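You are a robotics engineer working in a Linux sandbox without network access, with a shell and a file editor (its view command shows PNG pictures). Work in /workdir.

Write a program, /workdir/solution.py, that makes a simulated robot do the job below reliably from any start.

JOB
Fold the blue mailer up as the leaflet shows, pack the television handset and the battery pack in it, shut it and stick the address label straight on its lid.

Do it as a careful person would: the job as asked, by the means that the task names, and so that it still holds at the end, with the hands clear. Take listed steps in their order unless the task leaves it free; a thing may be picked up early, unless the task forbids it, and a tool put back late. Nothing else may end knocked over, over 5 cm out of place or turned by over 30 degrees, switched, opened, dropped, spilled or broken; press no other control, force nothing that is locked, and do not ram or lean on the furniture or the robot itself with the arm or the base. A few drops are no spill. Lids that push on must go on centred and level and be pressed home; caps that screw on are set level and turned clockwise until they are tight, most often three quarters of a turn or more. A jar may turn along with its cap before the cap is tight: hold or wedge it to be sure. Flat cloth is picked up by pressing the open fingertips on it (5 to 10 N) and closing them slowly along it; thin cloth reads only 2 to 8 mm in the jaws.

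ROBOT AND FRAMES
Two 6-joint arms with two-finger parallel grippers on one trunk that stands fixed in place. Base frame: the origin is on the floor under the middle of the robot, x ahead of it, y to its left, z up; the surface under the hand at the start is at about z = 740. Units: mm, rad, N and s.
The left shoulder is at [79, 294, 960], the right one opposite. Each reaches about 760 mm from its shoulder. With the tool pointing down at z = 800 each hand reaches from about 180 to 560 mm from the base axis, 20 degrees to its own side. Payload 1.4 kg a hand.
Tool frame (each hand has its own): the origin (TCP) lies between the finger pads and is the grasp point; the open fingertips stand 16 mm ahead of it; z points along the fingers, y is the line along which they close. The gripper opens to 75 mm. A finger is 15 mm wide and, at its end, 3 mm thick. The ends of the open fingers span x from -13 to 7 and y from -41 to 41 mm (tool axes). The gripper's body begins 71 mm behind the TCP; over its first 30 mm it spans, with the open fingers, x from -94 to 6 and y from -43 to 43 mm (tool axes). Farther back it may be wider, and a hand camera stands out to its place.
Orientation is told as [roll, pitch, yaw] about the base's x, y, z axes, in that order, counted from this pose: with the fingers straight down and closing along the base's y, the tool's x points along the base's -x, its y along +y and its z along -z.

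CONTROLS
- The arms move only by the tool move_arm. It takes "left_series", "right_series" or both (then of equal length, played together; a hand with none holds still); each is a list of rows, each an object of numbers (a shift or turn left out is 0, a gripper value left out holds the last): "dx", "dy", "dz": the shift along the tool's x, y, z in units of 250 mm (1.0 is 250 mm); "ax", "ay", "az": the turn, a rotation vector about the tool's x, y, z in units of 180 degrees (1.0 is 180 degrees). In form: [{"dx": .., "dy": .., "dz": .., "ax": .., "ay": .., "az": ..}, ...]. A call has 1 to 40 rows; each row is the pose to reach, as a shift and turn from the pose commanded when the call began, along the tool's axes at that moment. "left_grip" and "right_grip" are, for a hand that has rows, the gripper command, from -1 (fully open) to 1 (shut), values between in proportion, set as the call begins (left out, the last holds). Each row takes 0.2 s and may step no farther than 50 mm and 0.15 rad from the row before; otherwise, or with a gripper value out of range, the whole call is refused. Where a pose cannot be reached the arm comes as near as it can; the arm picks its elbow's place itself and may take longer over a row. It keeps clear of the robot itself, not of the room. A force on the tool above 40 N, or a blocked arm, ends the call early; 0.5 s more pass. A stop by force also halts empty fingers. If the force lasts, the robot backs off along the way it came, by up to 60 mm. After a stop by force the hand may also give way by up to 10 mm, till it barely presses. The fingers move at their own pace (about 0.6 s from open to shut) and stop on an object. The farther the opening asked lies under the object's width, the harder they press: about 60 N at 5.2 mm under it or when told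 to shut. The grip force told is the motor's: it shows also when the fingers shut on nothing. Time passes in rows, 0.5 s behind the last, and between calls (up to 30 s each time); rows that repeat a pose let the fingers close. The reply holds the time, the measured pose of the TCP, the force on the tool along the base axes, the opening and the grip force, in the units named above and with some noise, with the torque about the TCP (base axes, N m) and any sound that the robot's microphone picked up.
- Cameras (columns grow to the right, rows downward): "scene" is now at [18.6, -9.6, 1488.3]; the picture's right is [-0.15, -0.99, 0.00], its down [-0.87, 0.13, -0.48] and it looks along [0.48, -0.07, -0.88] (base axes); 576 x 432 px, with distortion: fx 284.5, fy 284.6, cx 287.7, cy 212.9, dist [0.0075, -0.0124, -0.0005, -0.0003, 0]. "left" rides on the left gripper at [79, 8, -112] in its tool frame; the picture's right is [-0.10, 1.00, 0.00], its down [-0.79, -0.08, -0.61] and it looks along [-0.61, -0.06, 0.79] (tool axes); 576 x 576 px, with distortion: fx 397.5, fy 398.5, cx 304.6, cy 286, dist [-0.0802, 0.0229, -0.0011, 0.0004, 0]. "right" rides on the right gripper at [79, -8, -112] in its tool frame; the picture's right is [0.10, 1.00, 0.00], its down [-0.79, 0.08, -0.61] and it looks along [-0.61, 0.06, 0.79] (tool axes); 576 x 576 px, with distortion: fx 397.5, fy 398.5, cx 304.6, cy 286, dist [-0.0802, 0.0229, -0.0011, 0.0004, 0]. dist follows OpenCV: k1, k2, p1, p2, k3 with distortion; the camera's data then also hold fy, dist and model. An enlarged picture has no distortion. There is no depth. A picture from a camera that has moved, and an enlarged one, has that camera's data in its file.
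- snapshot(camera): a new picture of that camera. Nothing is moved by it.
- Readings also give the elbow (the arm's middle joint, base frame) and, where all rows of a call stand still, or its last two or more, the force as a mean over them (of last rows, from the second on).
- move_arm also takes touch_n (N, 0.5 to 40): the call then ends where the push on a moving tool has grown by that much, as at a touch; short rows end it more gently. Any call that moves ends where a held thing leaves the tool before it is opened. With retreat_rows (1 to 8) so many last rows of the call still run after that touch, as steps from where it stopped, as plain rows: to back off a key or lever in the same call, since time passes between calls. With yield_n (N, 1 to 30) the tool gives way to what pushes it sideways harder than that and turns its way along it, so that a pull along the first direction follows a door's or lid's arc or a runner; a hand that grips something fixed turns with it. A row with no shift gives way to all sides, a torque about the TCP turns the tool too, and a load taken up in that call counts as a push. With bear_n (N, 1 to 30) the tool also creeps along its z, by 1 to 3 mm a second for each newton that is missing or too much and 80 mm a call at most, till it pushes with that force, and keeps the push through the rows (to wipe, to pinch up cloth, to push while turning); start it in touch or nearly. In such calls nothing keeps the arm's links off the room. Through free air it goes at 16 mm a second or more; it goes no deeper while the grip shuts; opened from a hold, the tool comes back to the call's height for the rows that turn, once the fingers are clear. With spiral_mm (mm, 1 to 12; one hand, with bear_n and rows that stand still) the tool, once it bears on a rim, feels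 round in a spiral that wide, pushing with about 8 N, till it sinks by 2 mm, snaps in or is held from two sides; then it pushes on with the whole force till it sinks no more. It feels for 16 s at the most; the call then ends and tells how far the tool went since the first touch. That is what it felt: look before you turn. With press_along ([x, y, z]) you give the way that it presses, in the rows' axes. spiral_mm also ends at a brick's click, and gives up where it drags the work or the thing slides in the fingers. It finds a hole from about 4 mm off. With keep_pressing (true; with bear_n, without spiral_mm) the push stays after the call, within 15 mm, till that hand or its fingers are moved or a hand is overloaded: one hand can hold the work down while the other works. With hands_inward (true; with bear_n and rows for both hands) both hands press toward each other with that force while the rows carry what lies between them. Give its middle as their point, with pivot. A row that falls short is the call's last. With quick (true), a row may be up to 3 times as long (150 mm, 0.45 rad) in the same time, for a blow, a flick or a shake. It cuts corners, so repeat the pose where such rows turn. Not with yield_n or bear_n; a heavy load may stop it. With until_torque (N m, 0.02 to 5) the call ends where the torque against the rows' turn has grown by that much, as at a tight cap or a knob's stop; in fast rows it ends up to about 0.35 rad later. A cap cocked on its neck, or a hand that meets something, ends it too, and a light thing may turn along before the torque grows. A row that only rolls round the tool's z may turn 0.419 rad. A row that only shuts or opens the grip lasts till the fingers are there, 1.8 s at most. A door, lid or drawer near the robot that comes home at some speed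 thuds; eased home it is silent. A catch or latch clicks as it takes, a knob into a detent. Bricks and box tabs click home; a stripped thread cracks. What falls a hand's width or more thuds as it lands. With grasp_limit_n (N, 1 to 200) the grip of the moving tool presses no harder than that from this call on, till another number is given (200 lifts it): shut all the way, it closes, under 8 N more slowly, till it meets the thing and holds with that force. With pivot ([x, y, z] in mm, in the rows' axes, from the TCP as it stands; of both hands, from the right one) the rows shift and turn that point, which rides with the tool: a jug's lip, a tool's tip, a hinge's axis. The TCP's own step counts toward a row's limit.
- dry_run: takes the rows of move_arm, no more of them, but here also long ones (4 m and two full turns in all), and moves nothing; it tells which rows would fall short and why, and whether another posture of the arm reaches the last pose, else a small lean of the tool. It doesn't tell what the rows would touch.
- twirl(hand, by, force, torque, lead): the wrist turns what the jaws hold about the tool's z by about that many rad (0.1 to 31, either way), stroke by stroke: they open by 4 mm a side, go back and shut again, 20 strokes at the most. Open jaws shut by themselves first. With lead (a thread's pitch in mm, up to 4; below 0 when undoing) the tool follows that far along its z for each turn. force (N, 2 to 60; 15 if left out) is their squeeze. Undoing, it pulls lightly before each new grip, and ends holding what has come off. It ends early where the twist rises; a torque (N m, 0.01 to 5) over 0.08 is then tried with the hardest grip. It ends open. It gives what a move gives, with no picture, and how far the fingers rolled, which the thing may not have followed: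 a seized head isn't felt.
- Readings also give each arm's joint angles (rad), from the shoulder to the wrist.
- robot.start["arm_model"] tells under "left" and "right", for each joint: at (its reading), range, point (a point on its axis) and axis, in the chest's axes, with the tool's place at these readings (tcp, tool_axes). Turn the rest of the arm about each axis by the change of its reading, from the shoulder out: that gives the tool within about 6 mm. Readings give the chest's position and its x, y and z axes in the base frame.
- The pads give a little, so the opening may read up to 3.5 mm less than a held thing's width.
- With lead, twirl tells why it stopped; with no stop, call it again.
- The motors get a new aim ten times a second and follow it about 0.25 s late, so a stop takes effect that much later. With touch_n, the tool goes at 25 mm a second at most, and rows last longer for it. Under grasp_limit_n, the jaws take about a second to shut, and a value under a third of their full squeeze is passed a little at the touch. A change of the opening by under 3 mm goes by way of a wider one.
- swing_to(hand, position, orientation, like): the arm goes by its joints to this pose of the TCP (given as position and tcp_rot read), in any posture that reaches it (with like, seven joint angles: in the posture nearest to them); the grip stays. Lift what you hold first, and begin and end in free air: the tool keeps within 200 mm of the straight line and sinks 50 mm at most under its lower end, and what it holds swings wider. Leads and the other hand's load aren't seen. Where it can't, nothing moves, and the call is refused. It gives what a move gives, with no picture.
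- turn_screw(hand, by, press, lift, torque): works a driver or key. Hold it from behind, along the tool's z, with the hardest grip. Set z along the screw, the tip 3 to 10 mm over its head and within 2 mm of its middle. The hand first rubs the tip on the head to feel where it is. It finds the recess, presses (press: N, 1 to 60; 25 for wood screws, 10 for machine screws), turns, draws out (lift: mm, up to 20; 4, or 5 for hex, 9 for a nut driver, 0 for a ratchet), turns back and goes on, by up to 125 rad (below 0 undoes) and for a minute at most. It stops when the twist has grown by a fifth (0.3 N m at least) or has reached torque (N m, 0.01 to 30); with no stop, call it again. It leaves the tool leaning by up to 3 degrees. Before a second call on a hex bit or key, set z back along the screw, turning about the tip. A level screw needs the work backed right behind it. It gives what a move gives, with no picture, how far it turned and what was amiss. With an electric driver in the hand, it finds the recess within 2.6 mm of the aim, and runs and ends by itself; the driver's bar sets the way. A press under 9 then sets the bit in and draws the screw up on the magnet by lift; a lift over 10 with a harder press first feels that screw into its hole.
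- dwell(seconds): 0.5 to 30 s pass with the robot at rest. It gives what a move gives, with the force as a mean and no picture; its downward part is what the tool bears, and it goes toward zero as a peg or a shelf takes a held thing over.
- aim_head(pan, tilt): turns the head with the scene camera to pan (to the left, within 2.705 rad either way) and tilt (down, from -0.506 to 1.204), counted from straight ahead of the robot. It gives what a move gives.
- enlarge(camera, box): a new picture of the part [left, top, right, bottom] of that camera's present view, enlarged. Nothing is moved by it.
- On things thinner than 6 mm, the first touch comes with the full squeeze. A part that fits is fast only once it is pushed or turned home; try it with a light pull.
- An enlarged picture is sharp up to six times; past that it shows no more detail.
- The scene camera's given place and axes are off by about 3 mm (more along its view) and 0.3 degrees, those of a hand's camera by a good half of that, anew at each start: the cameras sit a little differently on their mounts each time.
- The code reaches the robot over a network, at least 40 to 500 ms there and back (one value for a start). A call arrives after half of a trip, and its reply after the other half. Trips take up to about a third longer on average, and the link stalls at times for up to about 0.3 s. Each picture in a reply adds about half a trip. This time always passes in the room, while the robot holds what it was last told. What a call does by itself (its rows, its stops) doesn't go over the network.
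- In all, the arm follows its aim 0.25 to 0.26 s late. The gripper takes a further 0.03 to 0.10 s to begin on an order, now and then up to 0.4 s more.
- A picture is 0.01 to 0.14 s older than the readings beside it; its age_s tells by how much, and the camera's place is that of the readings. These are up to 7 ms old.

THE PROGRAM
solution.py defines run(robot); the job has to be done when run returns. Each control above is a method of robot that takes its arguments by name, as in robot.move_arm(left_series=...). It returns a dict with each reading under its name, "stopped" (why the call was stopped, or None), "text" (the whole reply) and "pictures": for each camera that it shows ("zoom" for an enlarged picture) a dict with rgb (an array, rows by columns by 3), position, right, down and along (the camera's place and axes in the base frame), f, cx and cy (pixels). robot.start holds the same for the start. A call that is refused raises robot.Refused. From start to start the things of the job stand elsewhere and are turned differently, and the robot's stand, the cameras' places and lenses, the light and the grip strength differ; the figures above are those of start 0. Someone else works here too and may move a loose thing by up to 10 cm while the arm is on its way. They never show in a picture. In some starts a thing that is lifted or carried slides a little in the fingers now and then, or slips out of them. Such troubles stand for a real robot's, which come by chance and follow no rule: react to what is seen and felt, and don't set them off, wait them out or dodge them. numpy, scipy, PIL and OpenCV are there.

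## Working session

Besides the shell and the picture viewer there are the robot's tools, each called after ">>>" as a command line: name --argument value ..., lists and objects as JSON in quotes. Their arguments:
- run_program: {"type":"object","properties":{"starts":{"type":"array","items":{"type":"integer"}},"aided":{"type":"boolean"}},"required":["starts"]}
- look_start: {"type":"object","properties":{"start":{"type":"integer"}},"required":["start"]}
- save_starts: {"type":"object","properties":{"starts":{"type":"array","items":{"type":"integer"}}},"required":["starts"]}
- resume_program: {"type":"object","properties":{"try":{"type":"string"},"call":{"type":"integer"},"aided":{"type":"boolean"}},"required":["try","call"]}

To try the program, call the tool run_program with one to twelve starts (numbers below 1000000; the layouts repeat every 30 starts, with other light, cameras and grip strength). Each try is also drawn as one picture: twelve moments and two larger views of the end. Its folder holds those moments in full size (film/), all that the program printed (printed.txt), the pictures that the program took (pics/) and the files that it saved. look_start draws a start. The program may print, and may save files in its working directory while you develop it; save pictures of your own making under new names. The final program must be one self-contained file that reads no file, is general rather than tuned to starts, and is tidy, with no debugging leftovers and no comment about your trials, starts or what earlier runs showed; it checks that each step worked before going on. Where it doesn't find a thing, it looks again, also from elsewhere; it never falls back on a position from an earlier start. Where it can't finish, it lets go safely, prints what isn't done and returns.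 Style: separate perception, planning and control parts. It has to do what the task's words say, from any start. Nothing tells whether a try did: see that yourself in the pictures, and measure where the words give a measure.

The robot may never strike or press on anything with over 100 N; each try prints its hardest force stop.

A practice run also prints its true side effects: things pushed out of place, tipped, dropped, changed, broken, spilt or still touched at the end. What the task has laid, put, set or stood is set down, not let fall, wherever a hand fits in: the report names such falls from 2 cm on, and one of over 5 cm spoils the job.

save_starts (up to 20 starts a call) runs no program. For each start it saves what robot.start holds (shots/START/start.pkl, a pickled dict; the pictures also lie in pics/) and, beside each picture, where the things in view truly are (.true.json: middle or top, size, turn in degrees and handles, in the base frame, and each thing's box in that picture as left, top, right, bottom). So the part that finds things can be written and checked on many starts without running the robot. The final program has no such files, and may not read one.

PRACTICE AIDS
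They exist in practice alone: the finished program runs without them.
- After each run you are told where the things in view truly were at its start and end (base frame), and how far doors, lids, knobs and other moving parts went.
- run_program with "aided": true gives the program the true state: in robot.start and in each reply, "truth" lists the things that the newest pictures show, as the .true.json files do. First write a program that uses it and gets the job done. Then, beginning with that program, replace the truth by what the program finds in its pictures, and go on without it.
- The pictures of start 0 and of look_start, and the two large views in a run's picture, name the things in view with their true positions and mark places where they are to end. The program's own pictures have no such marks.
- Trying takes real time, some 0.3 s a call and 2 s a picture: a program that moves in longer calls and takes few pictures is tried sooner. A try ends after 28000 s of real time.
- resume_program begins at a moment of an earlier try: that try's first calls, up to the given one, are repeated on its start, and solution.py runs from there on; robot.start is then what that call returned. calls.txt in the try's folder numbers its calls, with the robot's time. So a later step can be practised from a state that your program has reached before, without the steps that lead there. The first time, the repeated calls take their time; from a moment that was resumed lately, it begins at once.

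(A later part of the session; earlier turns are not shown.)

```bash
cd /workdir; for s in 30 33 37; do echo == $s; awk '/--- crease the lid/{f=1} f' runs/085_start$s/log.txt | cut -c1-190 | head -40; done
```

```text
== 30
--- crease the lid (call 460)
## (390,6,-91) 0.99 L=48 T=61 Rw=90 Lw=108!93
=== checkpoint 472 at call 472
--- tuck the lid in (call 472)
[473] tuck_flap<work_through t=1112 |r[ 21 -23 165] P[ 0.   0.3 -1.3] g56 L=46 Rfe=89 Rt=85 Ri=94
[476] tuck_flap<work_through t=1121 |r[ 26 -20  91] P[ 0.1  2.1 -0.3] g56 L=56 T=99 Lfe=90 Lt=86 Li=94
[477] tuck_flap<work_through t=1123 |r[ 26 -23  82] P[-0.2  1.5 -4.6] g55 box(383,7,-91,t0) L=63
[478] tuck_flap<work_through t=1125 |r[ 26 -29  71] P[-0.1 -0.1 -4.2] g56 L=79 T=96 Lw=97 Lt=87
[480] tuck_flap<work_through t=1130 |r[ 26 -30  67] P[ -0.    0.7 -14. ] g56 box(382,7,-91,t0) L=83 T=94 Lfe=89 Lw=93 Lt=86
[481] tuck_flap<work_through t=1141 box(383,7,-91,t0)
## (389,6,-91) 0.98 L=84 T=86 Rw=84!93 Lw=81!93
   label None
=== checkpoint 487 at call 487
--- find the label (call 487)
   found address label  (array([ 377. , -360.2,  211. ]), array([1.2, 2. , 0.4]))
## (389,6,-92) 0.98 Rw=84!93 Lw=81!93
   label None
    television handset [ 3. 21. 12.] 1 0
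    battery pack [ -0. -29.  11.] -177 0
=== checkpoint 494 at call 494
--- slide the mailer to stick the label on (call 494)
[497] slide<turn_box t=1169 |r[106  35  68] P[ -0.6   5.1 -14.7] g0 |l[-38 -30  70] P[  5.7  -3.2 -13. ] g0 box(385,-24,-71,t0)
[498] slide<turn_box t=1170 |r[105  35  68] P[ -1.4   6.  -14.5] g0
[499] slide<turn_box t=1172 |r[105  36  67] P[ -2.3   7.2 -14.2] g0
[500] slide<turn_box t=1173 |r[96 66 67] P[ -3.1   6.4 -13.5] g0 |l[-26 -37  70] P[  5.6  -4.2 -12.9] g0 box(397,-26,-57,t0)
[501] slide<turn_box t=1175 |r[95 65 68] P[ -3.3   4.8 -14.5] g0
## (403,-28,-57) 0.99 T=115 Rw=79!93 Lw=102!93
   label None
    television handset [ 2. 21. 12.] 1 0
    battery pack [  0. -29.  11.] -177 0
--- stick the label on (call 506)
[507] stick_label<work_through t=1186 |r[ 260 -266  157] P[-0.   0.2 -0.6] g75
   found address label near (array([ 375.5, -365. ,  211. ]), array([-0.3, -2.7,  0.4]))
[514] straighten_label<stick_label t=1200 |r[ 23  -2 137] P[-0.6  2.6 -1.8] g0
   held LabelGrasp(camera=-1, pitch=42, skew=0, shift=0.0) (np.float64(3.4030970580232047), np.float64(4.875)) {'name': 'address label', 'centre': [423.0, -34.0, 853.0], 'size': [62.0, 85.0,
[516] lay_label<stick_label t=1204 |r[ 24  -5 122] P[ 0.4 -1.9  1.1] g0 |l[-100   47  122] P[ 1.9 -0.3 -2.5] g0
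[517] lay_label<stick_label t=1208 |r[ 24 -18  83] P[ 0.1 -0.5 -0.5] g0 box(399,-25,-56,t0)
[518] lay_label<stick_label t=1210 |l[16 17 81] P[-1.   0.3  0.4] g0 box(398,-24,-56,t0)
[520] insist<lay_label t=1214 |r[ 24 -19  80] P[ 0.3 -2.   0.6] g14 box(398,-25,-56,t0) L=82
[521] insist<lay_label t=1217 |r[ 25 -57 106] P[-0.3  2.3 -2.3] g14 box(398,-25,-57,t0)
== 33
--- crease the lid (call 454)
## (389,5,-92) 0.99 L=50 T=60 Rw=91 Lw=91
=== checkpoint 466 at call 466
--- tuck the lid in (call 466)
[467] tuck_flap<work_through t=1014 |r[ 21 -26 162] P[ 0.2  0.3 -0.3] g56 L=47 Rw=92 Rt=84 Ri=95
[470] tuck_flap<work_through t=1022 |r[ 24 -17  91] P[-0.1  2.2 -1. ] g56 |l[-89  -8  61] P[ -0.7  -1.3 -15.3] g0 box(393,3,-92,t0) L=54 T=100 Lfe=90 Lt=84 Li=96
[471] tuck_flap<work_through t=1025 |r[ 23 -19  78] P[-0.4  0.8 -3. ] g56 L=65 T=104 Lfe=91
[472] tuck_flap<work_through t=1026 |r[ 23 -24  72] P[-0.1 -0.7 -5.2] g55 L=78 T=97 Lw=93
[474] tuck_flap<work_through t=1031 |r[ 23 -26  58] P[ -0.1  -0.  -11.3] g55 L=91 T=88 Lfe=89 Lw=92
[475] tuck_flap<work_through t=1042
## (389,5,-92) 0.97 L=92 T=111 Rw=84 Lw=81!92
   label None
=== checkpoint 481 at call 481
--- find the label (call 481)
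   found address label  (array([ 295. , -363. ,  195.5]), array([2.7, 1.4, 0.6]))
## (389,5,-92) 0.98 Lw=81!92
   label None
    television handset [-2. 25. 12.] 0 0
    battery pack [ -6. -24.  11.] -180 0
=== checkpoint 488 at call 488
--- slide the mailer to stick the label on (call 488)
[491] slide<turn_box t=1067 |r[102  29  59] P[  0.9   3.4 -11.1] g0 |l[-48 -15  63] P[ 2.6 -2.4 -8.2] g0 box(401,-21,-78,t0)
[492] slide<turn_box t=1068 |l[-49 -15  63] P[ 1.5 -2.2 -7.6] g0
[493] slide<turn_box t=1070 |r[99 29 58] P[ -0.9   3.2 -12.1] g0 |l[-51 -15  63] P[ 0.6 -2.1 -7.1] g0
## (396,-19,-78) 0.98 T=84 Rw=76 Lw=90
   label None
    television handset [-1. 25. 12.] 0 0
    battery pack [ -6. -25.  11.] -180 0
--- stick the label on (call 498)
[499] stick_label<work_through t=1080 |r[ 317 -224  164] P[-0.1  0.3 -0.4] g75
   found address label near (array([ 290.8, -363.8,  195.5]), array([-1.6,  0.6,  0.6]))
[506] straighten_label<stick_label t=1094 |r[ 20  -4 135] P[0.2 0.3 0.3] g0
   held LabelGrasp(camera=-1, pitch=58, skew=18, shift=0.0) (np.float64(-1.3460892745295006), np.float64(1.875)) {'name': 'address label', 'centre': [424.0, -38.0, 848.0], 'size': [62.0, 85.
[508] lay_label<stick_label t=1097 |r[ 21  -6 121] P[ 1.5 -2.2  1.5] g0 |l[-94  50 122] P[-0.2 -0.2 -0.2] g0
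[509] lay_label<stick_label t=1100 |r[ 21 -21  78] P[-0.5  0.6 -0.5] g0
[510] lay_label<stick_label t=1102 |l[14 17 84] P[ 0.3  0.3 -0.2] g0
[512] insist<lay_label t=1107 |r[ 20 -22  76] P[ 1.4 -2.   1.7] g14
[513] insist<lay_label t=1110 |r[ 20 -57 105] P[-0.9  1.2 -1.3] g14
## (396,-19,-78) 0.97
   label Place(x=21.999984741210938, y=9.499992370605469, yaw=-0.0)
== 37
--- crease the lid (call 457)
## (386,6,-91) 0.99 L=48 T=62 Rw=90 Lw=107!93
=== checkpoint 469 at call 469
--- tuck the lid in (call 469)
[470] tuck_flap<work_through t=1072 |r[ 21 -27 164] P[ 0.4  0.3 -1.6] g56 L=47 Rt=85 Ri=94
[473] tuck_flap<work_through t=1081 |r[ 25 -18  92] P[-0.3  2.4 -0.2] g56 L=55 T=98 Lfe=90 Lt=85 Li=95
[474] tuck_flap<work_through t=1084 |r[ 25 -21  80] P[-0.3  1.  -3.4] g56 L=64 T=99
[475] tuck_flap<work_through t=1085 |r[ 25 -26  68] P[-0.3 -0.5 -2.9] g56 L=82 T=94 Lt=86
[477] tuck_flap<work_through t=1090 |r[ 24 -27  65] P[ -0.    0.2 -13.4] g56 L=83 Rfe=89 Lfe=89 Lt=85
[478] tuck_flap<work_through t=1100
## (387,6,-91) 0.97 L=84 T=86 Rw=84!93 Lw=106!93
   label None
=== checkpoint 484 at call 484
--- find the label (call 484)
   found address label  None
   found address label  None
   found address label  None
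   found address label  (array([ 347.5, -465. ,  153. ]), array([ 1.7,  2.7, -0.4]))
## (386,6,-91) 0.96 Rw=84!93 Lw=81!93
   label None
    television handset [ 3. 26. 12.] -180 0
    battery pack [ -5. -30.  11.] 0 0
=== checkpoint 496 at call 496
--- stick the label on (call 496)
[497] stick_label<work_through t=1128 |r[445 -81 155] P[-1.3 -1.1  1.6] g75 |l[-207  -43  128] P[ 0.1 -0.1 -0. ] g0
   found address label near (array([ 348. , -472.8,  153. ]), array([ 2.2, -5. , -0.4]))
[504] straighten_label<stick_label t=1142 |r[ 20  -6 133] P[ 0.5  0.8 -0.3] g0
   held LabelGrasp(camera=1, pitch=42, skew=18, shift=0.0) (np.float64(4.812497185162439), np.float64(6.75)) {'name': 'address label', 'centre': [400.0, -12.0, 851.0], 'size': [62.0, 85.0, 0
[506] lay_label<stick_label t=1146 |r[ 18  -5 124] P[ 0.   0.3 -0.3] g0 |l[-97  48 124] P[ 0.6  0.2 -1. ] g0
[507] lay_label<stick_label t=1149 |r[ 19 -20  82] P[ 0.  -0.7 -0.3] g0
[508] lay_label<stick_label t=1151 |l[15 18 85] P[-0.2 -0.2 -0.3] g0 L=82 Lt=84
[510] insist<lay_label t=1155 |r[ 20 -21  81] P[ 0.2 -0.2 -1.5] g14 box(385,9,-89,t0)
[511] insist<lay_label t=1158 |r[ 17 -55 105] P[-0.4 -0.5 -0.5] g14
## (386,4,-90) 0.96 Rw=84!93 Lw=81!93
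   label Place(x=18.89574432373047, y=8.2772216796875, yaw=4.6668548583984375)
    television handset [ 2. 25. 12.] -180 0
    battery pack [ -5. -30.  11.] 0 0
    address label [19.  5. 70.] 4 6
=== checkpoint 517 at call 517
--- rub the label down (call 517)
```

View /workdir/runs/085_start30/film.png

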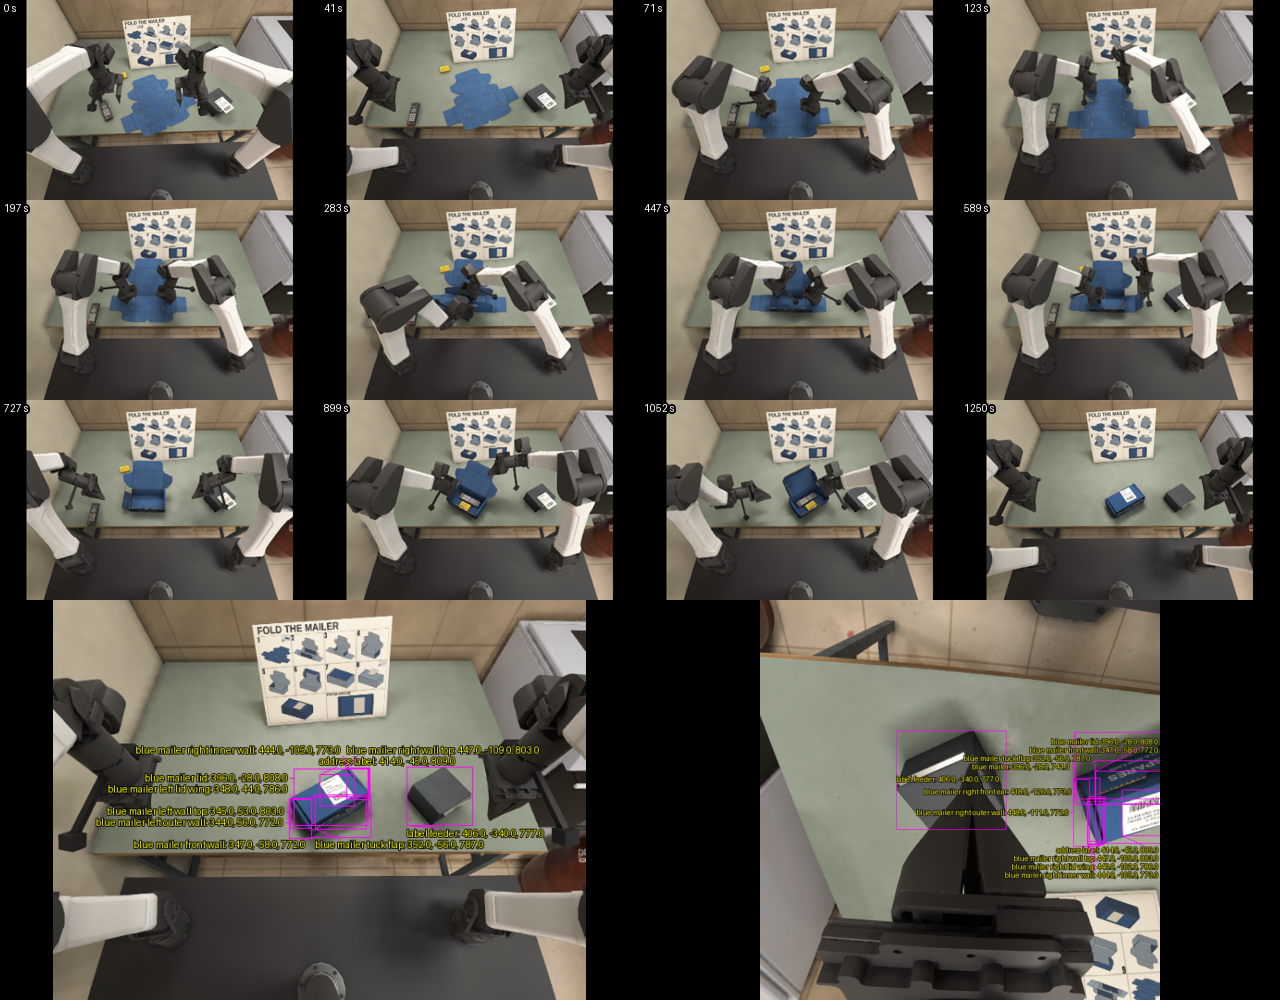

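```bash
cd /workdir; for s in 30 33 34 35 37 39 40 41 43 44 47; do echo "$s $(grep -h '   television handset \[' runs/085_start$s/log.txt | sed -n '1p;2p;$p' | tr -s ' ' | sed 's/television handset/H/' | tr '\n' ' ') $(grep -h '   battery pack \[' runs/085_start$s/log.txt | sed -n '1p;$p' | tr -s ' '| sed 's/battery pack/B/' | tr '\n' ' ') $(grep -h bias runs/085_start$s/log.txt) | $(grep -A8 'tuck the lid in (' runs/085_start$s/log.txt | grep '^##' | cut -c1-40)"; done; sed -n '/^CARD/,$p' src/a_geometry.py | head -120; grep -n "Thing(" src/*.py
```

```text
30  H [ 2. 22. 12.] 2 0  H [ 3. 21. 12.] 1 0  H [ 2. 21. 12.] 1 0   B [ -0. -28. 11.] -177 0  B [ 0. -28. 11.] -177 0  bias [ 8.  -0.7 -0.4] | ## (389,6,-91) 0.98 L=84 T=86 Rw=84!93 L
33  H [-1. 24. 12.] 1 0  H [ 0. 24. 12.] 1 0  H [-1. 25. 12.] 0 0   B [ -5. -25. 11.] -179 0  B [ -6. -25. 11.] -180 0  bias [-3.1  1.6 -0.1] | ## (389,5,-92) 0.97 L=92 T=111 Rw=84 Lw=
34  H [ 1. 23. 12.] 0 0  H [ 1. 22. 12.] 0 0  H [-0. 21. 12.] 0 0   B [ -5. -24. 11.] -180 0  B [ -5. -24. 11.] -179 0  bias [-6.8 -2.3 -0.6] | ## (386,7,-92) 0.98 L=93 T=111 Rw=84!92 
35  H [11. 21. 12.] 1 0  H [11. 21. 12.] 1 0  H [10. 21. 12.] 0 0   B [ -3. -28. 11.] -179 0  B [ -4. -27. 11.] -180 0  bias [ 3.2 -3.9 -1.8] | ## (386,9,-92) 0.97 L=92 T=110 Rw=84!93 
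37  H [ 3. 25. 12.] -179 0  H [ 2. 25. 12.] -179 0  H [ 4. 26. 12.] -180 0   B [ -5. -30. 11.] 1 0  B [ -4. -30. 11.] 0 0  bias [ 2.7 -2.5 -1.6] | ## (387,6,-91) 0.97 L=84 T=86 Rw=84!93 L
39  H [ 1. 24. 12.] -180 0  H [ 1. 24. 12.] -180 0  H [ 2. 24. 12.] 179 0   B [ -5. -30. 11.] -180 0  B [ -3. -30. 11.] -180 0  bias [ 1.8 -0.  -0. ] | ## (388,8,-92) 0.99 L=84 T=86 Rw=84!95 L
40  H [ 2. 23. 12.] -180 0  H [ 1. 23. 12.] -180 0  H [ 2. 22. 12.] -180 0   B [ -3. -30. 11.] -180 0  B [ -3. -31. 11.] -179 0  bias [ 0.8 -4.3 -0.7] | ## (390,3,-92) 0.99 L=84 T=87 Rw=84!92 L
41  H [ 6. 22. 12.] -180 0  H [ 6. 22. 12.] -180 0  H [ 6. 22. 12.] -180 0   B [ -1. -25. 11.] -178 0  B [ -2. -25. 11.] -178 0  bias [-7.5 -8.2 -0.1] | ## (390,3,-91) 0.98 L=92 T=111 Rw=84!94 
43  H [ 2. 24. 12.] -180 0  H [ 2. 24. 12.] -180 0  H [ 3. 24. 12.] 179 0   B [ -6. -27. 11.] 1 0  B [ -6. -27. 11.] 0 0  bias [-5.8  3.4 -0.1] | ## (392,8,-92) 0.99 L=93 T=111 Rw=84 Lw=
44  H [-1. 25. 12.] -179 0  H [-1. 25. 12.] -179 0  H [ 0. 25. 12.] -180 0   B [ -5. -25. 11.] 0 0  B [ -5. -25. 11.] 0 0  bias [-12.2   2.3   0.4] | ## (388,7,-92) 0.99 L=90 T=112 Rw=84!94 
47  H [ 1. 21. 12.] -180 0  H [ 1. 22. 12.] -180 0  H [-0. 22. 12.] -180 0   B [ -8. -24. 11.] 0 0  B [-10. -23. 11.] 0 0  bias [12.3 -5.9 -1.6] | ## (385,7,-92) 0.98 L=93 T=111 Rw=84 Lw=
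CARD = 2.2
LEFT, RIGHT = -1, 1
SIDES = (RIGHT, LEFT)
HAND_NAME = {LEFT: "left", RIGHT: "right"}
U, V, UP = np.eye(3)
TOOL_DOWN = np.diag([-1.0, 1.0, -1.0])


def vec(*values):
    return np.array(values, float)


def unit(v):
    return v / np.linalg.norm(v, axis=-1, keepdims=True)


def rotation(rotvec):
    """Rotation matrix of a rotation vector in rad."""
    angle = np.sqrt(np.dot(rotvec, rotvec))
    if angle < 1e-12:
        return np.eye(3)
    x, y, z = np.asarray(rotvec) / angle
    cross = np.array([[0, -z, y], [z, 0, -x], [-y, x, 0]])
    return np.eye(3) + np.sin(angle) * cross + (1 - np.cos(angle)) * cross @ cross


def rotvec(matrix):
    return Rotation.from_matrix(matrix).as_rotvec()


def turn(axis, degrees):
    return rotation(np.radians(degrees) * axis)


def cos(degrees):
    return np.cos(np.radians(degrees))


def sin(degrees):
    return np.sin(np.radians(degrees))


def wrap(degrees, period=360.0):
    return (degrees + period / 2) % period - period / 2


@dataclass
class Place:
    """Where a thing lies on the table."""
    x: float
    y: float
    yaw: float

    @property
    def axes(self):
        return turn(UP, self.yaw)

    @property
    def origin(self):
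        return vec(self.x, self.y, TABLE)

    def world(self, points):
        return np.asarray(points, float) @ self.axes.T + self.origin

    def local(self, points):
        return (points - self.origin) @ self.axes

    def distance(self, other):
        return np.hypot(self.x - other.x, self.y - other.y)


Panel = namedtuple("Panel", "parent hinge axis outline")


def _panels():
    """The blank's panels, parents first, with their outlines as it lies flat."""
    panels = {}

    def add(name, parent, hinge, axis, outline):
        flat = np.array([(u, v, CARD / 2) for u, v in outline], float)
        if np.cross(flat, np.roll(flat, -1, 0))[:, 2].sum() < 0:
            flat = flat[::-1]
        panels[name] = Panel(parent, vec(*hinge, CARD / 2), axis, flat)

    def across(half):
        return half + [(-u, v) for u, v in half[::-1]]

    def along(side, half):
        return [(side * u, v) for u, v in half + [(u, -v) for u, v in half[::-1]]]

    add("base", None, (0, 0), U, across([(98.3, -54), (98.3, 54)]))
    add("front", "base", (0, -54), -U, across([(95, -54), (95, -114.5), (10.3, -114.5)]))
    add("back", "base", (0, 54), U, across([(95, 54), (95, 115.2)]))
    add("lid", "back", (0, 115.2), U, across([(87, 115.2), (87, 220)]))
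    corner = [(62 + 20 * cos(a), 253.3 + 20 * sin(a)) for a in (0, 30, 60, 90)]
    add("flap", "lid", (0, 220), U, across([(82, 220)] + corner))
    ear = [(95, 56.8), (141.5, 56.8), (144.2, 59.5), (144.2, 97), (119.5, 110.5), (95, 112.3)]
    wing = [(87, 117.3), (97, 119.5), (107, 124.5), (117, 133), (126, 143.5), (133, 153.5),
            (138.5, 163), (138.5, 194), (87, 211.5)]
    for s in SIDES:
        add(("front ear", s), "front", (95 * s, 0), -s * V, [(s * u, -v) for u, v in ear])
        add(("back ear", s), "back", (95 * s, 0), -s * V, [(s * u, v) for u, v in ear])
        add(("wing", s), "lid", (87 * s, 0), -s * V, [(s * u, v) for u, v in wing])
        add(("outer", s), "base", (98.3 * s, 0), -s * V, along(s, [(98.3, 55), (159.3, 55)]))
        add(("top", s), ("outer", s), (159.3 * s, 0), -s * V, along(s, [(159.3, 52), (166, 51.6)]))
        add(("inner", s), ("top", s), (166 * s, 0), -s * V, along(s, [(166, 51.6), (224.5, 48.3)]))
    return panels


PANELS = _panels()


def panel_frames(angles):
    """For each panel the rotation and shift that take its flat points to the folded ones."""
    frames = {"base": (np.eye(3), np.zeros(3))}
    for name, panel in PANELS.items():
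        if panel.parent is not None:
            axes, shift = frames[panel.parent]
            fold = turn(panel.axis, angles.get(name, 0.0))
            frames[name] = axes @ fold, shift + axes @ (panel.hinge - fold @ panel.hinge)
src/b_things.py:8:HANDSET = Thing("television handset", 136, 42, 0, 17)
src/b_things.py:9:BATTERY = Thing("battery pack", 60, 45, 0, 16)
src/b_things.py:10:LABEL = Thing("address label", 85, 62, 75, 75)
src/b_things.py:11:FEEDER = Thing("label feeder", 122, 122, 0, 75)
```

```bash
cd /workdir; for s in 35 43 44 41; do echo == $s; awk '/--- stick the label/{f=1} /--- find the label/{if(f)exit} f' runs/085_start$s/log.txt | cut -c1-175 | grep -v "television\|battery\|checkpoint" | head -22; done; for s in 30 33 34 35 37 39 40 41 43 44 47; do echo $s $(grep '   held' runs/085_start$s/log.txt | sed -e 's/np.float64//g; s/LabelGrasp//; s/.name.: .address label., //; s/.size.: \[[^]]*\], //' | cut -c1-200) $(grep "address label \[" runs/085_start$s/log.txt | tail -1); done
```

```text
== 35
--- stick the label on (call 589)
[590] stick_label<work_through t=1244 |r[475 -43 156] P[ 2.9  5.3 -4.6] g74
   found address label near (array([ 388.5, -484.8,  172.8]), array([-0.6, -7.9, -0.4]))
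[597] straighten_label<stick_label t=1258 |r[ 21  -5 134] P[ 0.6  0.5 -0.9] g0
   held LabelGrasp(camera=1, pitch=42, skew=0, shift=0.0) (np.float64(44.58436386624733), np.float64(-35.25)) {'name': 'address label', 'centre': [399.0, -2.0, 852.0], 'size':
   NEAR {'right joint': (5, 14)}
[599] lay_label<stick_label t=1262 |r[-9  9 74] P[ 1.4 -0.2 -3.6] g0 |l[-95  46 119] P[-0.4  0.1  0.2] g0 box(395,17,-92,t0)
!!! setback the right hand does not reach [382.   2. 860.]
[600] insist<recover t=1263 |l[-94  46 118] P[-0.3  0.1  0.6] g14
[601] insist<recover t=1265 |l[-127   56  147] P[-0.3  0.1  0.8] g14
   NEAR {'right joint': (5, 1)}
## (396,10,-94) 0.98 Rw=86!93 Lw=78!92
   label None
== 43
--- stick the label on (call 480)
[481] stick_label<work_through t=1098 |r[291 -38 155] P[-0.5 -0.8  1.6] g75
   found address label near (array([ 409. , -284.5,  181.5]), array([ 2.1, -0.9,  0.6]))
[488] straighten_label<stick_label t=1112 |r[ 23  -7 132] P[ 0.   1.  -0.5] g0
   held LabelGrasp(camera=1, pitch=42, skew=18, shift=0.0) (np.float64(28.28344956594305), np.float64(-13.875)) {'name': 'address label', 'centre': [412.0, -24.0, 847.0], 'siz
   NEAR {'arms': (4, 10, '5[24,-106,-93]>4[-118,0,-165]'), 'right joint': (5, 13)}
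[490] lay_label<stick_label t=1116 |r[ -1  -2 125] P[ 0.6  0.7 -0.7] g0 |l[-94  46 120] P[-0.9 -0.1  1.1] g0
   NEAR {'right joint': (5, 1)}
[491] lay_label<stick_label t=1119 |r[  8 -23  80] P[ 0.1  0.3 -0.8] g0
[492] lay_label<stick_label t=1121 |l[13 14 77] P[-0.4  0.   0.2] g0
[494] insist<lay_label t=1126 |r[  8 -20  83] P[ 0.6 -0.2 -1.3] g14 Lw=92
   NEAR {'right joint': (5, 9)}
[495] insist<lay_label t=1128 |r[ 11 -58 100] P[-0.3 -0.4  0.1] g14 F=83
!!! setback the right hand does not reach [333.  -2. 875.]
   NEAR {'right joint': (5, 3)}
[496] insist<recover t=1130 |r[ 15 -60  98] P[-0.1  0.2 -0.2] g28
[497] insist<recover t=1132 |l[19 19 68] P[-0.1  0.2 -1.7] g14
[498] insist<recover t=1134 |l[-14  31 133] P[-0.1  0.1 -0.7] g14
   NEAR {'arms': (-13, 2, '5[24,-106,-93]>4[-118,0,-165]')}
## (392,8,-92) 0.98 Lw=81!92
   label Place(x=19.351348876953125, y=5.1081085205078125, yaw=-9.462323188781738)
    address label [19.  6. 63.] -9 2
== 44
--- stick the label on (call 546)
[547] stick_label<work_through t=1188 |r[ 406 -109  163] P[ 1.2  1.2 -1.7] g75
   found address label near (array([ 318.5, -415.8,  166.2]), array([ 0.2, -4.2, -0.2]))
[552] take_label<stick_label t=1193 |r[422 -78  91] P[  5.5   8.6 -13.1] g0
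      > stopped in row 2 (right hand): the force on the tool passed its limit at 40 N (the readings are from after the stop); the commanded pose is now the measured one
!!! setback stopped in row 2 (right hand): the force on the tool passed its limit at 40 N (the readings are from after the stop); the commanded pose is now the measured one
[553] insist<recover t=1195 |r[421 -81  88] P[ 0.2  0.4 -0.4] g14
[554] insist<recover t=1196 |r[ 415 -107  127] P[ 0.7  1.  -0.2] g14
[555] settle<insist t=1197 |r[ 416 -104  131] P[ 1.4  2.1 -2.5] g14
[556] insist<recover t=1199 |l[-207  -45  131] P[-0.  -0.   0.3] g14
[558] settle<withdraw t=1204
## (388,7,-92) 0.99 Rw=84!94 Lw=81!94
   label None
== 41
--- stick the label on (call 572)
[573] stick_label<work_through t=1295 |r[ 444 -311  156] P[-0.4 -0.4  0.2] g75
   found address label near (array([ 358.5, -534. ,  213. ]), array([-14.6,  -3.6,   0.1]))
[580] straighten_label<stick_label t=1310 |r[ 24  -7 135] P[-1.9  6.3 -5.1] g0
   held LabelGrasp(camera=-1, pitch=42, skew=0, shift=0.0) (np.float64(-12.033449565943053), np.float64(13.875)) {'name': 'address label', 'centre': [437.0, -36.0, 851.0], 'si
[582] lay_label<stick_label t=1314 |r[  8   0 124] P[ 0.4 -3.8  2.5] g0 |l[-97  46 121] P[-0.1  0.1 -0.5] g0
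[583] lay_label<stick_label t=1317 |r[ 10 -22  78] P[-0.2  2.3 -2.2] g0 box(405,-17,-62,t0)
[584] lay_label<stick_label t=1319 |l[16 18 86] P[0.2 0.1 0.1] g0
[586] insist<lay_label t=1323 |r[ 10 -22  77] P[-0.2  1.3 -2. ] g14
[587] insist<lay_label t=1326 |r[ 10 -58 103] P[-0.1  2.1 -2.2] g14
## (396,-26,-63) 0.98 Rw=84!94
   label Place(x=23.894912719726562, y=7.835929870605469, yaw=-10.388858795166016)
    address label [24.  7. 62.] -11 3
--- rub the label down (call 593)
[596] rub_label<work_through t=1347 |r[ 45 -29  56] P[ 0.4  0.2 -3.1] g0 box(404,-17,-63,t0)
## (396,-26,-64) 0.97 Rw=84!94
   label Place(x=23.787994384765625, y=7.0839996337890625, yaw=-10.30484676361084)
    address label [25.  7. 62.] -10 3
real time 1939
30 held (camera=-1, pitch=42, skew=0, shift=0.0) ((3.4030970580232047), (4.875)) {'centre': [423.0, -34.0, 853.0], 'yaw': -56.0, 'tilt': 48, 'foot_top_z': [822.0, 883.0], 'n': 515} address label [24. 6. 69.] -4 6
33 held (camera=-1, pitch=58, skew=18, shift=0.0) ((-1.3460892745295006), (1.875)) {'centre': [424.0, -38.0, 848.0], 'yaw': -78.0, 'tilt': 47, 'foot_top_z': [817.0, 879.0], 'n': 507} address label [22. 10. 62.] -1 3
34 held (camera=-1, pitch=42, skew=0, shift=0.0) ((1.2467454658613815), (3.0)) {'centre': [429.0, -37.0, 849.0], 'yaw': -65.0, 'tilt': 48, 'foot_top_z': [817.0, 880.0], 'n': 594} address label [23. 4. 62.] -3 3
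35 held (camera=1, pitch=42, skew=0, shift=0.0) ((44.58436386624733), (-35.25)) {'centre': [399.0, -2.0, 852.0], 'yaw': -90.0, 'tilt': 46, 'foot_top_z': [822.0, 883.0], 'n': 598}
37 held (camera=1, pitch=42, skew=18, shift=0.0) ((4.812497185162439), (6.75)) {'centre': [400.0, -12.0, 851.0], 'yaw': -90.0, 'tilt': 47, 'foot_top_z': [820.0, 882.0], 'n': 505} address label [19. 5. 70.] 5 6
39 held (camera=-1, pitch=42, skew=0, shift=0.0) ((1.9039107254704994), (1.875)) {'centre': [428.0, -41.0, 849.0], 'yaw': -64.0, 'tilt': 47, 'foot_top_z': [818.0, 881.0], 'n': 586} address label [25. 7. 70.] -1 6
40 held (camera=-1, pitch=42, skew=0, shift=0.0) ((3.7467454658613812), (3.0)) {'centre': [421.0, -34.0, 850.0], 'yaw': -65.0, 'tilt': 47, 'foot_top_z': [819.0, 881.0], 'n': 482} address label [27. 6. 69.] -2 6
41 held (camera=-1, pitch=42, skew=0, shift=0.0) ((-12.033449565943053), (13.875)) {'centre': [437.0, -36.0, 851.0], 'yaw': -62.0, 'tilt': 49, 'foot_top_z': [815.0, 887.0], 'n': 581} address label [25. 7. 62.] -10 3
43 held (camera=1, pitch=42, skew=18, shift=0.0) ((28.28344956594305), (-13.875)) {'centre': [412.0, -24.0, 847.0], 'yaw': -92.0, 'tilt': 48, 'foot_top_z': [816.0, 878.0], 'n': 489} address label [19. 5. 62.] -10 3
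44
47 held (camera=-1, pitch=42, skew=0, shift=0.0) ((1.2467454658613815), (3.0)) {'centre': [416.0, -29.0, 845.0], 'yaw': -64.0, 'tilt': 47, 'foot_top_z': [814.0, 876.0], 'n': 637} address label [26. 6. 62.] -2 3
```

```bash
cd /workdir; cat dev/dev.py | head -120; grep -n "^55[0-3]\b\|^54[6-9]\b" runs/085_start44/calls.txt | cut -c1-260; ls runs/085_start44/pics | tail -60 | head -12; ls runs/085_start44 | grep -v "^ck\|^look" | head -30
```

```text
# ---- development helpers (never part of the final file) ----
import os, pickle, time
np.set_printoptions(precision=1, suppress=True, linewidth=200)
TRUTHNAME = {'front': 'front wall', 'back': 'back wall', 'lid': 'lid', 'flap': 'tuck flap'}
SHORT = {'front': 'F', 'back': 'B', 'lid': 'L', 'flap': 'T'}
for s_, w_ in ((1, 'right'), (-1, 'left')):
    for k_, t_, a_ in (('front ear', 'front ear', 'fe'), ('back ear', 'back ear', 'be'), ('wing', 'lid wing', 'w'), ('outer', 'outer wall', 'o'), ('top', 'wall top', 't'), ('inner', 'inner wall', 'i')):
        TRUTHNAME[k_, s_] = w_ + ' ' + t_; SHORT[k_, s_] = w_[0].upper() + a_
DEV = {'n': 0, 'truth': {}, 'file': None, 'place': None, 'tag': '', 'echo': False}
def log(*a):
    line = ' '.join(str(x) for x in a)
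    if DEV['echo']: print(line); return
    if DEV['file'] is None: DEV['file'] = open('log.txt', 'w')
    DEV['file'].write(line + '\n'); DEV['file'].flush()
def take_truth(reply):
    for t in reply.get('truth') or []: DEV['truth'][t['name']] = dict(t, n=DEV['n'])
def true_angles():
    return {k: DEV['truth'].get('blue mailer ' + n, {'now': 0.0})['now'] for k, n in TRUTHNAME.items()}
def true_place(name='blue mailer'):
    t = DEV['truth'][name]; return Place(t['centre'][0], t['centre'][1], t['yaw'])
def angle_text(A): return ' '.join(f'{SHORT[k]}={a:.0f}' + '?' * (DEV['truth'].get('blue mailer ' + TRUTHNAME[k], {}).get('n', 0) < DEV['n'] - DEV.get('age', 0)) for k, a in A.items() if abs(a) > 1.5)
def truth_text():
    if 'blue mailer' not in DEV['truth']: return ''
    p = true_place(); return f"box({p.x:.0f},{p.y:.0f},{p.yaw:.0f},t{DEV['truth']['blue mailer'].get('tilt')}) " + angle_text(true_angles())
def trace(body, name, reply):
    import sys
    DEV['n'] += 1; take_truth(reply)
    f = sys._getframe(2); names = []
    while f and len(names) < 2:
        if f.f_code.co_name not in ('go', 'call', 'wait', '<lambda>', '<listcomp>', '<dictcomp>', 'move'): names.append(f.f_code.co_name)
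        f = f.f_back
    o = f"[{DEV['n']}] {'<'.join(names)}"
    if 'left_position' in reply:
        P = DEV['place'] or Place(0, 0, 0); o += f" t={reply['t']:.0f}"
        for h in body.hands.values():
            if np.linalg.norm(h.read_tcp - getattr(h, 'logged', 0)) > 1.5 or abs(h.gap - getattr(h, 'lgap', 0)) > 1.5:
                o += f" |{h.name[0]}{P.local(h.point()).round().astype(int)} P{(h.push() @ P.axes).round(1)} g{h.gap:.0f}"+(f" plan{P.local(h.way.point+h.way.axes@(TIP-h.way.at)).round().astype(int)}{(h.way.force@P.axes).round().astype(int)}" if DEV.get('plan') else ''); h.logged = h.read_tcp; h.lgap = h.gap
        for line in reply['text'].split('\n'):
            if line and not line.startswith(('t:', 'left_', 'right_', 'chest', 'head', 'left joints', 'right joints', 'stops so far')): o += '\n      > ' + line[:200]
    quiet = DEV.get('quiet') and any(q in names[0] for q in DEV['quiet']) and '>' not in o
    if reply.get('truth') and not quiet:
        now = truth_text().split(); o += ' ' + ' '.join(x for x in now if x not in DEV.get('last', ()) and x[-1] != '?'); DEV['last'] = [x.rstrip('?') for x in now]
    if type(body.robot).__name__ == 'Sim': o += '   ' + body.robot.contacts()
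    if not quiet: log(o.rstrip())
def guarded(f):
    def run(robot):
        import traceback
        t0 = time.time(); take_truth(robot.start)
        try: f(robot)
        except Exception as e: log(traceback.format_exc()); print('EXC', repr(e)[:150])
        log('real time', round(time.time() - t0))
    return run
def enc(x, memo):
    t = type(x)
    if t.__name__ in ('Thing',): return ('@thing', x.name)
    if isinstance(x, tuple) and hasattr(x, '_fields'): return ('@nt', t.__name__, [enc(v, memo) for v in x])
    if t is set: return ('@set', [enc(v, memo) for v in x])
    if t in (list, tuple): return t(enc(v, memo) for v in x)
    if t is dict: return ('@dict', [(enc(k, memo), enc(v, memo)) for k, v in x.items()])
    if globals().get(t.__name__) is t and hasattr(x, '__dict__'):
        if id(x) in memo: return ('@ref', id(x))
        memo[id(x)] = 1
        return ('@obj', t.__name__, id(x), {k: enc(v, memo) for k, v in vars(x).items() if k not in ('robot', 'go') and not (t.__name__ == 'Picture' and k in ('rgb', 'blue', 'green', 'light', 'raw'))})
    return x
def dec(x, memo):
    if type(x) is tuple and x and isinstance(x[0], str):
        if x[0] == '@thing': return [t for t in (HANDSET, BATTERY, LABEL, FEEDER) if t.name == x[1]][0]
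        if x[0] == '@nt': return globals()[x[1]](*[dec(v, memo) for v in x[2]])
        if x[0] == '@dict': return {dec(k, memo): dec(v, memo) for k, v in x[1]}
        if x[0] == '@set': return {dec(v, memo) for v in x[1]}
        if x[0] == '@ref': return memo[x[1]]
        if x[0] == '@obj' and x[1] == 'Counter': return Counter()
        if x[0] == '@obj':
            o = memo[x[2]] = object.__new__(globals()[x[1]]); o.__dict__.update({k: dec(v, memo) for k, v in x[3].items()}); return o
    if type(x) in (list, tuple): return type(x)(dec(v, memo) for v in x)
    return x
def checkpoint(job, name):
    if type(job.body.robot).__name__ == 'Sim': return
    job.body.wait(0.5)
    pickle.dump((enc(job, {}), DEV['n'], DEV['truth']), open(f'ck_{name}.pkl', 'wb')); log(f"=== checkpoint {name} at call {DEV['n']}"); print('ck', name, DEV['n'])
def restore(robot, run, name):
    import glob
    x, DEV['n'], DEV['truth'] = pickle.load(open(glob.glob(f'/workdir/runs/{run}*/ck_{name}.pkl')[0], 'rb'))
    job = dec(x, {}); [setattr(h,'lead',np.zeros(6)) for h in job.hands.values()]; job.body.robot = robot; job.body.clicks = 0; DEV['job'] = job; job.go = job.body.go; DEV['place'] = job.mailer.place; take_truth(robot.start)
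    for h in job.hands.values():
        before = h.read_tcp; h.read(robot.start); log('restored', h.name, h.read_tcp - before)
    return job
BALLS=np.array([[93, 1, -121, 8], [89, 0, -35, 6], [-20, -16, -60, 17], [24, -106, -93, -6], [-44, -3, -216, 43], [-152, -44, -94, -6], [-114, 85, -103, -10], [-148, -5, -29, -31], [-118, -8, -197, 25], [-118, 0, -165, 32], [-80, -30, -28, 2], [18, 6, -155, 19], [-56, -27, -180, 14], [-173, -79, -72, -14], [-96, 16, -75, 8], [-32, 5, -176, 31], [-54, -4, -30, 10], [-88, -47, -76, 4]],float); BLINK=[5, 5, 5, 5, 5, 5, 5, 5, 4, 4, 5, 2, 4, 2, 5, 5, 5, 5]
def link_frames(arm,q):
    total,shift,out=np.eye(3),np.zeros(3),[]
    for point,axis,angle in zip(arm.points,arm.axes,q-arm.home):
        step=rotation(axis*angle); shift=shift+total@(point-step@point); total=total@step
        M=np.eye(4); M[:3,:3]=total; M[:3,3]=shift; out.append(M)
    return np.array(out)
def balls(arm,q,cache={}):
    key=arm.points[0,1]>0
    if key not in cache:
        T=np.eye(4); T[:3,3],T[:3,:3]=arm.pose(np.zeros(6)); cache[key]=np.linalg.inv(link_frames(arm,np.zeros(6)))@T
    M=(link_frames(arm,q)@cache[key])[BLINK]; return np.einsum('kij,kj->ki',M[:,:3,:3],BALLS[:,:3])+M[:,:3,3]
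def arms_gap(a,b):
    D=np.linalg.norm(a[:,None]-b[None],axis=2)-BALLS[:,3][:,None]-BALLS[:,3][None]; i,j=np.unravel_index(D.argmin(),D.shape)
    return D.min(),f'{BLINK[i]}{BALLS[i,:3].astype(int).tolist()}>{BLINK[j]}{BALLS[j,:3].astype(int).tolist()}'.replace(' ','')
def check_rows(body,rows):
    worst={}; q={s:h.arm.solve(h.told.tcp,h.told.axes,h.told.goal)[0] for s,h in body.hands.items()}
    for i in range(0,len(next(iter(rows.values())))):
        for s in rows:
            r=rows[s][i]; h=body.hands[s]; q[s]=h.arm.solve(r.tcp,r.axes,q[s])[0]
            for k,x in((h.name+' trunk',trunk_gap(r.tcp,r.axes)+8),(h.name+' joint',np.degrees(np.minimum(q[s]-h.arm.low,h.arm.high-q[s]).min())*4)):
                if x<worst.get(k,(8,))[0]: worst[k]=(round(x),i)
        x,w=arms_gap(*(balls(body.hands[s].arm,q[s]) for s in(LEFT,RIGHT)))
        if x<worst.get('arms',(8,))[0]: worst['arms']=(round(x),i,w)
    if worst: log('   NEAR',worst)
546:546 1183.3 s dwell
547:547 1187.7 s move_arm
548:548 1187.9 s snapshot
549:549 1189.3 s move_arm
550:550 1191.0 s move_arm
551:551 1192.2 s move_arm
552:552 1193.2 s move_arm
553:553 1194.7 s move_arm
651_right.json
651_right.png
653_zoom.json
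653_zoom.png
654_right.json
654_right.png
658_zoom.json
658_zoom.png
659_right.json
659_right.png
660_left.json
660_left.png
calls.txt
film
film.png
log.txt
pics
printed.txt
solution.py
thing_0017.pkl
thing_0019.pkl
thing_0021.pkl
thing_0023.pkl
thing_0030.pkl
thing_0032.pkl
thing_0386.pkl
thing_0388.pkl
thing_0390.pkl
thing_0403.pkl
thing_0405.pkl
thing_0407.pkl
thing_0541.pkl
thing_0548.pkl
thing_0564.pkl
thing_0566.pkl
thing_0567.pkl
thing_0569.pkl
thing_0570.pkl
thing_0572.pkl
thing_0573.pkl
thing_0575.pkl
thing_0576.pkl
```

```bash
cd /workdir; cat src/d_control.py
```

```text
# ======================================================================================
# Control: the two hands
# ======================================================================================

STIFFNESS = vec(80, 80, 80, 10, 10, 10) * 1000      # of the joints, N mm / rad
FRICTION = vec(350, 1050, 950, 70, 70, 70)          # of the joints, N mm
MOST_BEND = vec(142, 0.43)                          # mm, rad: beyond it an arm counts as blocked
MOST_ROWS = 40
STEADY_ELBOW = 0.6                                  # rad: a straighter arm shakes in free air

TRUNK = vec(153, 851)                               # front and top of the trunk's plate
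HULL = np.array([(87, 0, -122, 32), (0, 0, 0, 26), (0, 0, -40, 45), (-44, 0, -110, 50),
                 (-44, 0, -166, 50)] + [(x, y, -80, 29) for x in (-81, -5) for y in (-50, 50)])

Row = namedtuple("Row", "tcp axes goal drift way")


def apart(a, b):
    """Distance and angle (rad) between two poses."""
    return np.linalg.norm(a.tcp - b.tcp), np.linalg.norm(rotvec(a.axes.T @ b.axes))


def blend(a, b, share):
    """A row part of the way from one row to the next."""
    twist = rotvec(a.axes.T @ b.axes)
    return b._replace(tcp=a.tcp + (b.tcp - a.tcp) * share, axes=a.axes @ rotation(twist * share))


def trunk_gap(tcp, axes):
    """The room between the trunk and balls that enclose the hand."""
    out = (tcp + HULL[:, :3] @ axes.T)[:, ::2] - TRUNK
    return (np.linalg.norm(out.clip(0), axis=1) + out.max(1).clip(None, 0) - HULL[:, 3]).min()


class Hand:
    """One arm: what it reads, how far off that reading is, and what it was last told."""

    def __init__(self, side, start):
        self.side, self.name = side, HAND_NAME[side]
        self.arm = Arm(start["arm_model"][self.name], vec(*start["chest position"]))
        self.offset = np.zeros(6)
        self.sag = np.zeros(6)
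        self.lead = np.zeros(6)
        self.read(start)
        self.resync()
        self.astray = False

    def read(self, reply):
        self.read_tcp = vec(*reply[self.name + "_position"])
        self.read_axes = (Rotation.from_euler("xyz", reply[self.name + "_tcp_rot"]).as_matrix()
                          @ TOOL_DOWN)
        joints = vec(*reply[self.name + "_joint angles"])[Arm.MOVING]
        self.joints = self.arm.solve(self.read_tcp, self.read_axes, joints)[0]
        self.force = vec(*reply[self.name + "_wrist_force"])
        self.gap = reply[self.name + "_finger_gap"]

    def pose(self):
        return self.arm.pose(self.joints + self.offset)

    def point(self, at=TIP):
        tcp, axes = self.pose()
        return tcp + axes @ at

    @property
    def way(self):
        return self.told.way

    def push(self):
        """The force that the fingers exert, judged by how far the joints are deflected."""
        command = self.arm.solve(self.told.tcp, self.told.axes, self.joints)[0]
        torque = STIFFNESS * (command - self.joints - self.sag) - FRICTION * self.told.drift
        levers = self.arm.jacobian(self.joints + self.offset, self.way.at)[:3].T
        return np.linalg.lstsq(levers / FRICTION[:, None], torque / FRICTION, rcond=None)[0]

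    def slack(self, way):
        """How many degrees the joints are from their limits at a way; below zero out of reach."""
        joints, start = self.arm.home, Way(*self.arm.pose(self.arm.home), at=np.zeros(3))
        for share in (0.3, 0.6, 1):
            stage = start.toward(way, share)
            joints, error = self.arm.solve(stage.tcp, stage.axes, joints)
        joints = joints - self.offset
        room = np.degrees(min(*(joints - self.arm.low), *(self.arm.high - joints), joints[Arm.ELBOW] - STEADY_ELBOW))
        return min(room - error, trunk_gap(way.tcp, way.axes))

    def resync(self):
        """After a stop the arm's aim is roughly where it stands."""
        way = Way(self.point(), self.pose()[1])
        self.told, self.astray = Row(self.read_tcp, self.read_axes, self.joints, np.zeros(6), way), True

    def fall_short(self, rows, short):
        """A call ended between two rows: the arm's aim is known only roughly."""
        share = np.clip(1 - short / max(apart(*rows)[0], 0.1), 0, 1)
        self.told, self.astray = blend(*rows, share), True

    def recalibrate(self, offset):
        self.offset = offset
        tcp, axes = self.arm.pose(self.told.goal + offset)
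        self.told = self.told._replace(way=Way(tcp + axes @ TIP, axes))

    def learn_sag(self):
        self.sag = np.clip(self.sag + 0.6 * (self.told.goal - self.joints), -0.03, 0.03)

    def learn_lead(self):
        """Aim beyond the present way by what the joints lag, for as long as the push lasts."""
        self.lead = np.clip(self.lead + self.told.goal - self.joints, -0.2, 0.2)

    def plan(self, ways, leeway):
        """Commands that make the soft joints follow the ways, within some mm, and push as they say."""
        goal, drift, rows = self.told.goal, self.told.drift, []
        low, high = self.arm.low + 0.02, self.arm.high - 0.02
        for way in ways:
            true, error = self.arm.solve(way.tcp, way.axes, goal + self.offset)
            if error > leeway:
                raise Setback(f"the {self.name} hand does not reach {way.point.round()}")
            drift = np.clip(drift + (true - self.offset - goal) / 0.004, -1, 1)
            goal = true - self.offset
            jacobian = self.arm.jacobian(true, way.at)
            bend = jacobian[:3].T @ way.force / STIFFNESS
            strain = np.linalg.norm((jacobian @ bend).reshape(2, 3), axis=1) / MOST_BEND
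            self.lead = self.lead * way.force.any()
            command = goal + self.sag + self.lead + bend / max(*strain, 1) + FRICTION * drift / STIFFNESS
            rows.append(Row(*self.arm.pose(np.clip(command, low, high)), goal, drift, way))
        return rows

    def series(self, rows):
        tcp, axes = self.told.tcp, self.told.axes
        steps = [np.r_[axes.T @ (row.tcp - tcp) / 250, rotvec(axes.T @ row.axes) / np.pi]
                 for row in rows]
        return [dict(zip(("dx", "dy", "dz", "ax", "ay", "az"), step.tolist())) for step in steps]


class Body:
    """Moves both hands along ways given in the base frame."""

    def __init__(self, robot):
        self.robot = robot
        self.hands = {side: Hand(side, robot.start) for side in SIDES}
        self.clicks = 0

    def call(self, name, **arguments):
        try:
            reply = getattr(self.robot, name)(**arguments)
        except self.robot.Refused as refusal:
            raise Setback(f"the robot refused: {refusal}") from refusal
        if "left_position" in reply:
            for hand in self.hands.values():
                hand.read(reply)
        self.clicks += "".join(re.findall(r"heard:.*", reply["text"])).count("click")
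        trace(self, name, reply)  # DEV
        return reply

    def wait(self, seconds):
        self.call("dwell", seconds=seconds)

    def go(self, ways, gaps=None, step=30.0, free=False, **options):
        """Play the ways of one or both hands together; `free` says that they end in free air."""
        gaps = gaps or {}
        ways = {**{side: [self.hands[side].way] for side in gaps}, **ways}
        rows = self._rows(self._interpolated(ways, step), 70 if free else 6)
        check_rows(self, rows)  # DEV
        grips = {HAND_NAME[side] + "_grip": 1 - 2 * gap / OPEN for side, gap in gaps.items()}
        most = MOST_ROWS
        most = DEV.pop("chunk", most)  # DEV
        for first in range(0, len(next(iter(rows.values()))), most):
            part = {side: rows[side][first:first + most] for side in rows}
            series = {HAND_NAME[s] + "_series": self.hands[s].series(part[s]) for s in part}
            before = {side: self.hands[side].told for side in part}
            for side in part:
                self.hands[side].told = part[side][-1]
            reply = self.call("move_arm", **series, **grips, **options)
            if reply["stopped"]:
                for hand in self.hands.values():
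                    hand.resync()
                raise (Slip if "left the tool" in reply["stopped"] else Setback)(reply["stopped"])
            short = re.search(r"out of reach.*?\(row (\d+):.*?short by ([\d.]+) mm", reply["text"])
            if short:
                index = int(short[1]) - 1
                for side in part:
                    self.hands[side].fall_short(([before[side]] + part[side])[index:index + 2],
                                                float(short[2]))
                if first + index < len(rows[side]) - 3:
                    raise Setback("a hand could not follow its way")
        if free:
            for side in rows:
                self.settle(self.hands[side])

    def insist(self, ways, gaps=None, **options):
        """Go on to the ends of the ways even if card that lay between the fingers gives way."""
        for _ in range(4):
            try:
                return self.go(ways, gaps, **options)
            except Slip:
                ways = {side: track[-1:] for side, track in ways.items()}

    def settle(self, hand):
        """In free air: restore the arm's aim if it was lost, else learn how it sags."""
        if hand.astray:
            angles = Rotation.from_matrix(hand.told.axes @ TOOL_DOWN).as_euler("xyz")
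            with suppress(Setback):
                self.call("swing_to", hand=hand.name, position=hand.told.tcp.tolist(),
                          orientation=angles.tolist(), like=np.insert(hand.joints, 2, 0).tolist())
                hand.astray = False
        else:
            hand.learn_sag()

    def _interpolated(self, ways, step):
        legs = max(map(len, ways.values()))
        tracks = {side: [self.hands[side].way] + track + track[-1:] * (legs - len(track))
                  for side, track in ways.items()}
        fine = {side: [] for side in ways}
        for leg in range(legs):
            pairs = {side: track[leg:leg + 2] for side, track in tracks.items()}
            count = 1
            for a, b in pairs.values():
                shift, angle = apart(a, b)
                count = max(count, b.rows if b is not a else 1, shift / step, angle / 0.12,
                            np.linalg.norm(a.force - b.force) / 5)
            count = int(np.ceil(count))
            for side, (a, b) in pairs.items():
                fine[side] += [a.toward(b, (i + 1) / count) for i in range(count)]
        return fine

    def _rows(self, ways, leeway):
        plans = {side: self.hands[side].plan(track, leeway) for side, track in ways.items()}
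        rows = {side: [self.hands[side].told] for side in plans}
        for targets in zip(*plans.values()):
            strides = [apart(rows[side][-1], row) for side, row in zip(plans, targets)]
            count = int(np.ceil(max(max(shift / 48, angle / 0.145, 1) for shift, angle in strides)))
            for side, row in zip(plans, targets):
                last = rows[side][-1]
                rows[side] += [blend(last, row, (i + 1) / count) for i in range(count)]
        return {side: track[1:] + track[-1:] for side, track in rows.items()}


class Eyes:
    """Takes pictures, with the cameras' poses corrected."""

    def __init__(self, body):
        self.body = body
        pictures = body.robot.start["pictures"]
        self.calibration = Calibration(body.hands, pictures)
        self.overview = Picture(pictures["scene"])

    def scene(self, points=None):
        """The head's view, enlarged to the given points."""
        if points is None:
            data = self.body.call("snapshot", camera="scene")["pictures"]["scene"]
            self.overview = Picture(data)
        else:
            pixels, size = self.overview.project(points), self.overview.size
            low = np.clip(pixels.min(0) - 10, 0, size - 40)
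            high = np.clip(pixels.max(0) + 10, low + 40, size)
            box = np.r_[low, high].round().astype(int).tolist()
            data = self.body.call("enlarge", camera="scene", box=box)["pictures"]["zoom"]
        return self._picture(Calibration.SCENE, data)

    def hand(self, side):
        name = HAND_NAME[side]
        return self._picture(side, self.body.call("snapshot", camera=name)["pictures"][name])

    def _picture(self, camera, data):
        picture = self.calibration.picture(camera, data)
        picture.hands = [(*hand.pose(), hand.gap) for hand in self.body.hands.values()]
        return picture
```

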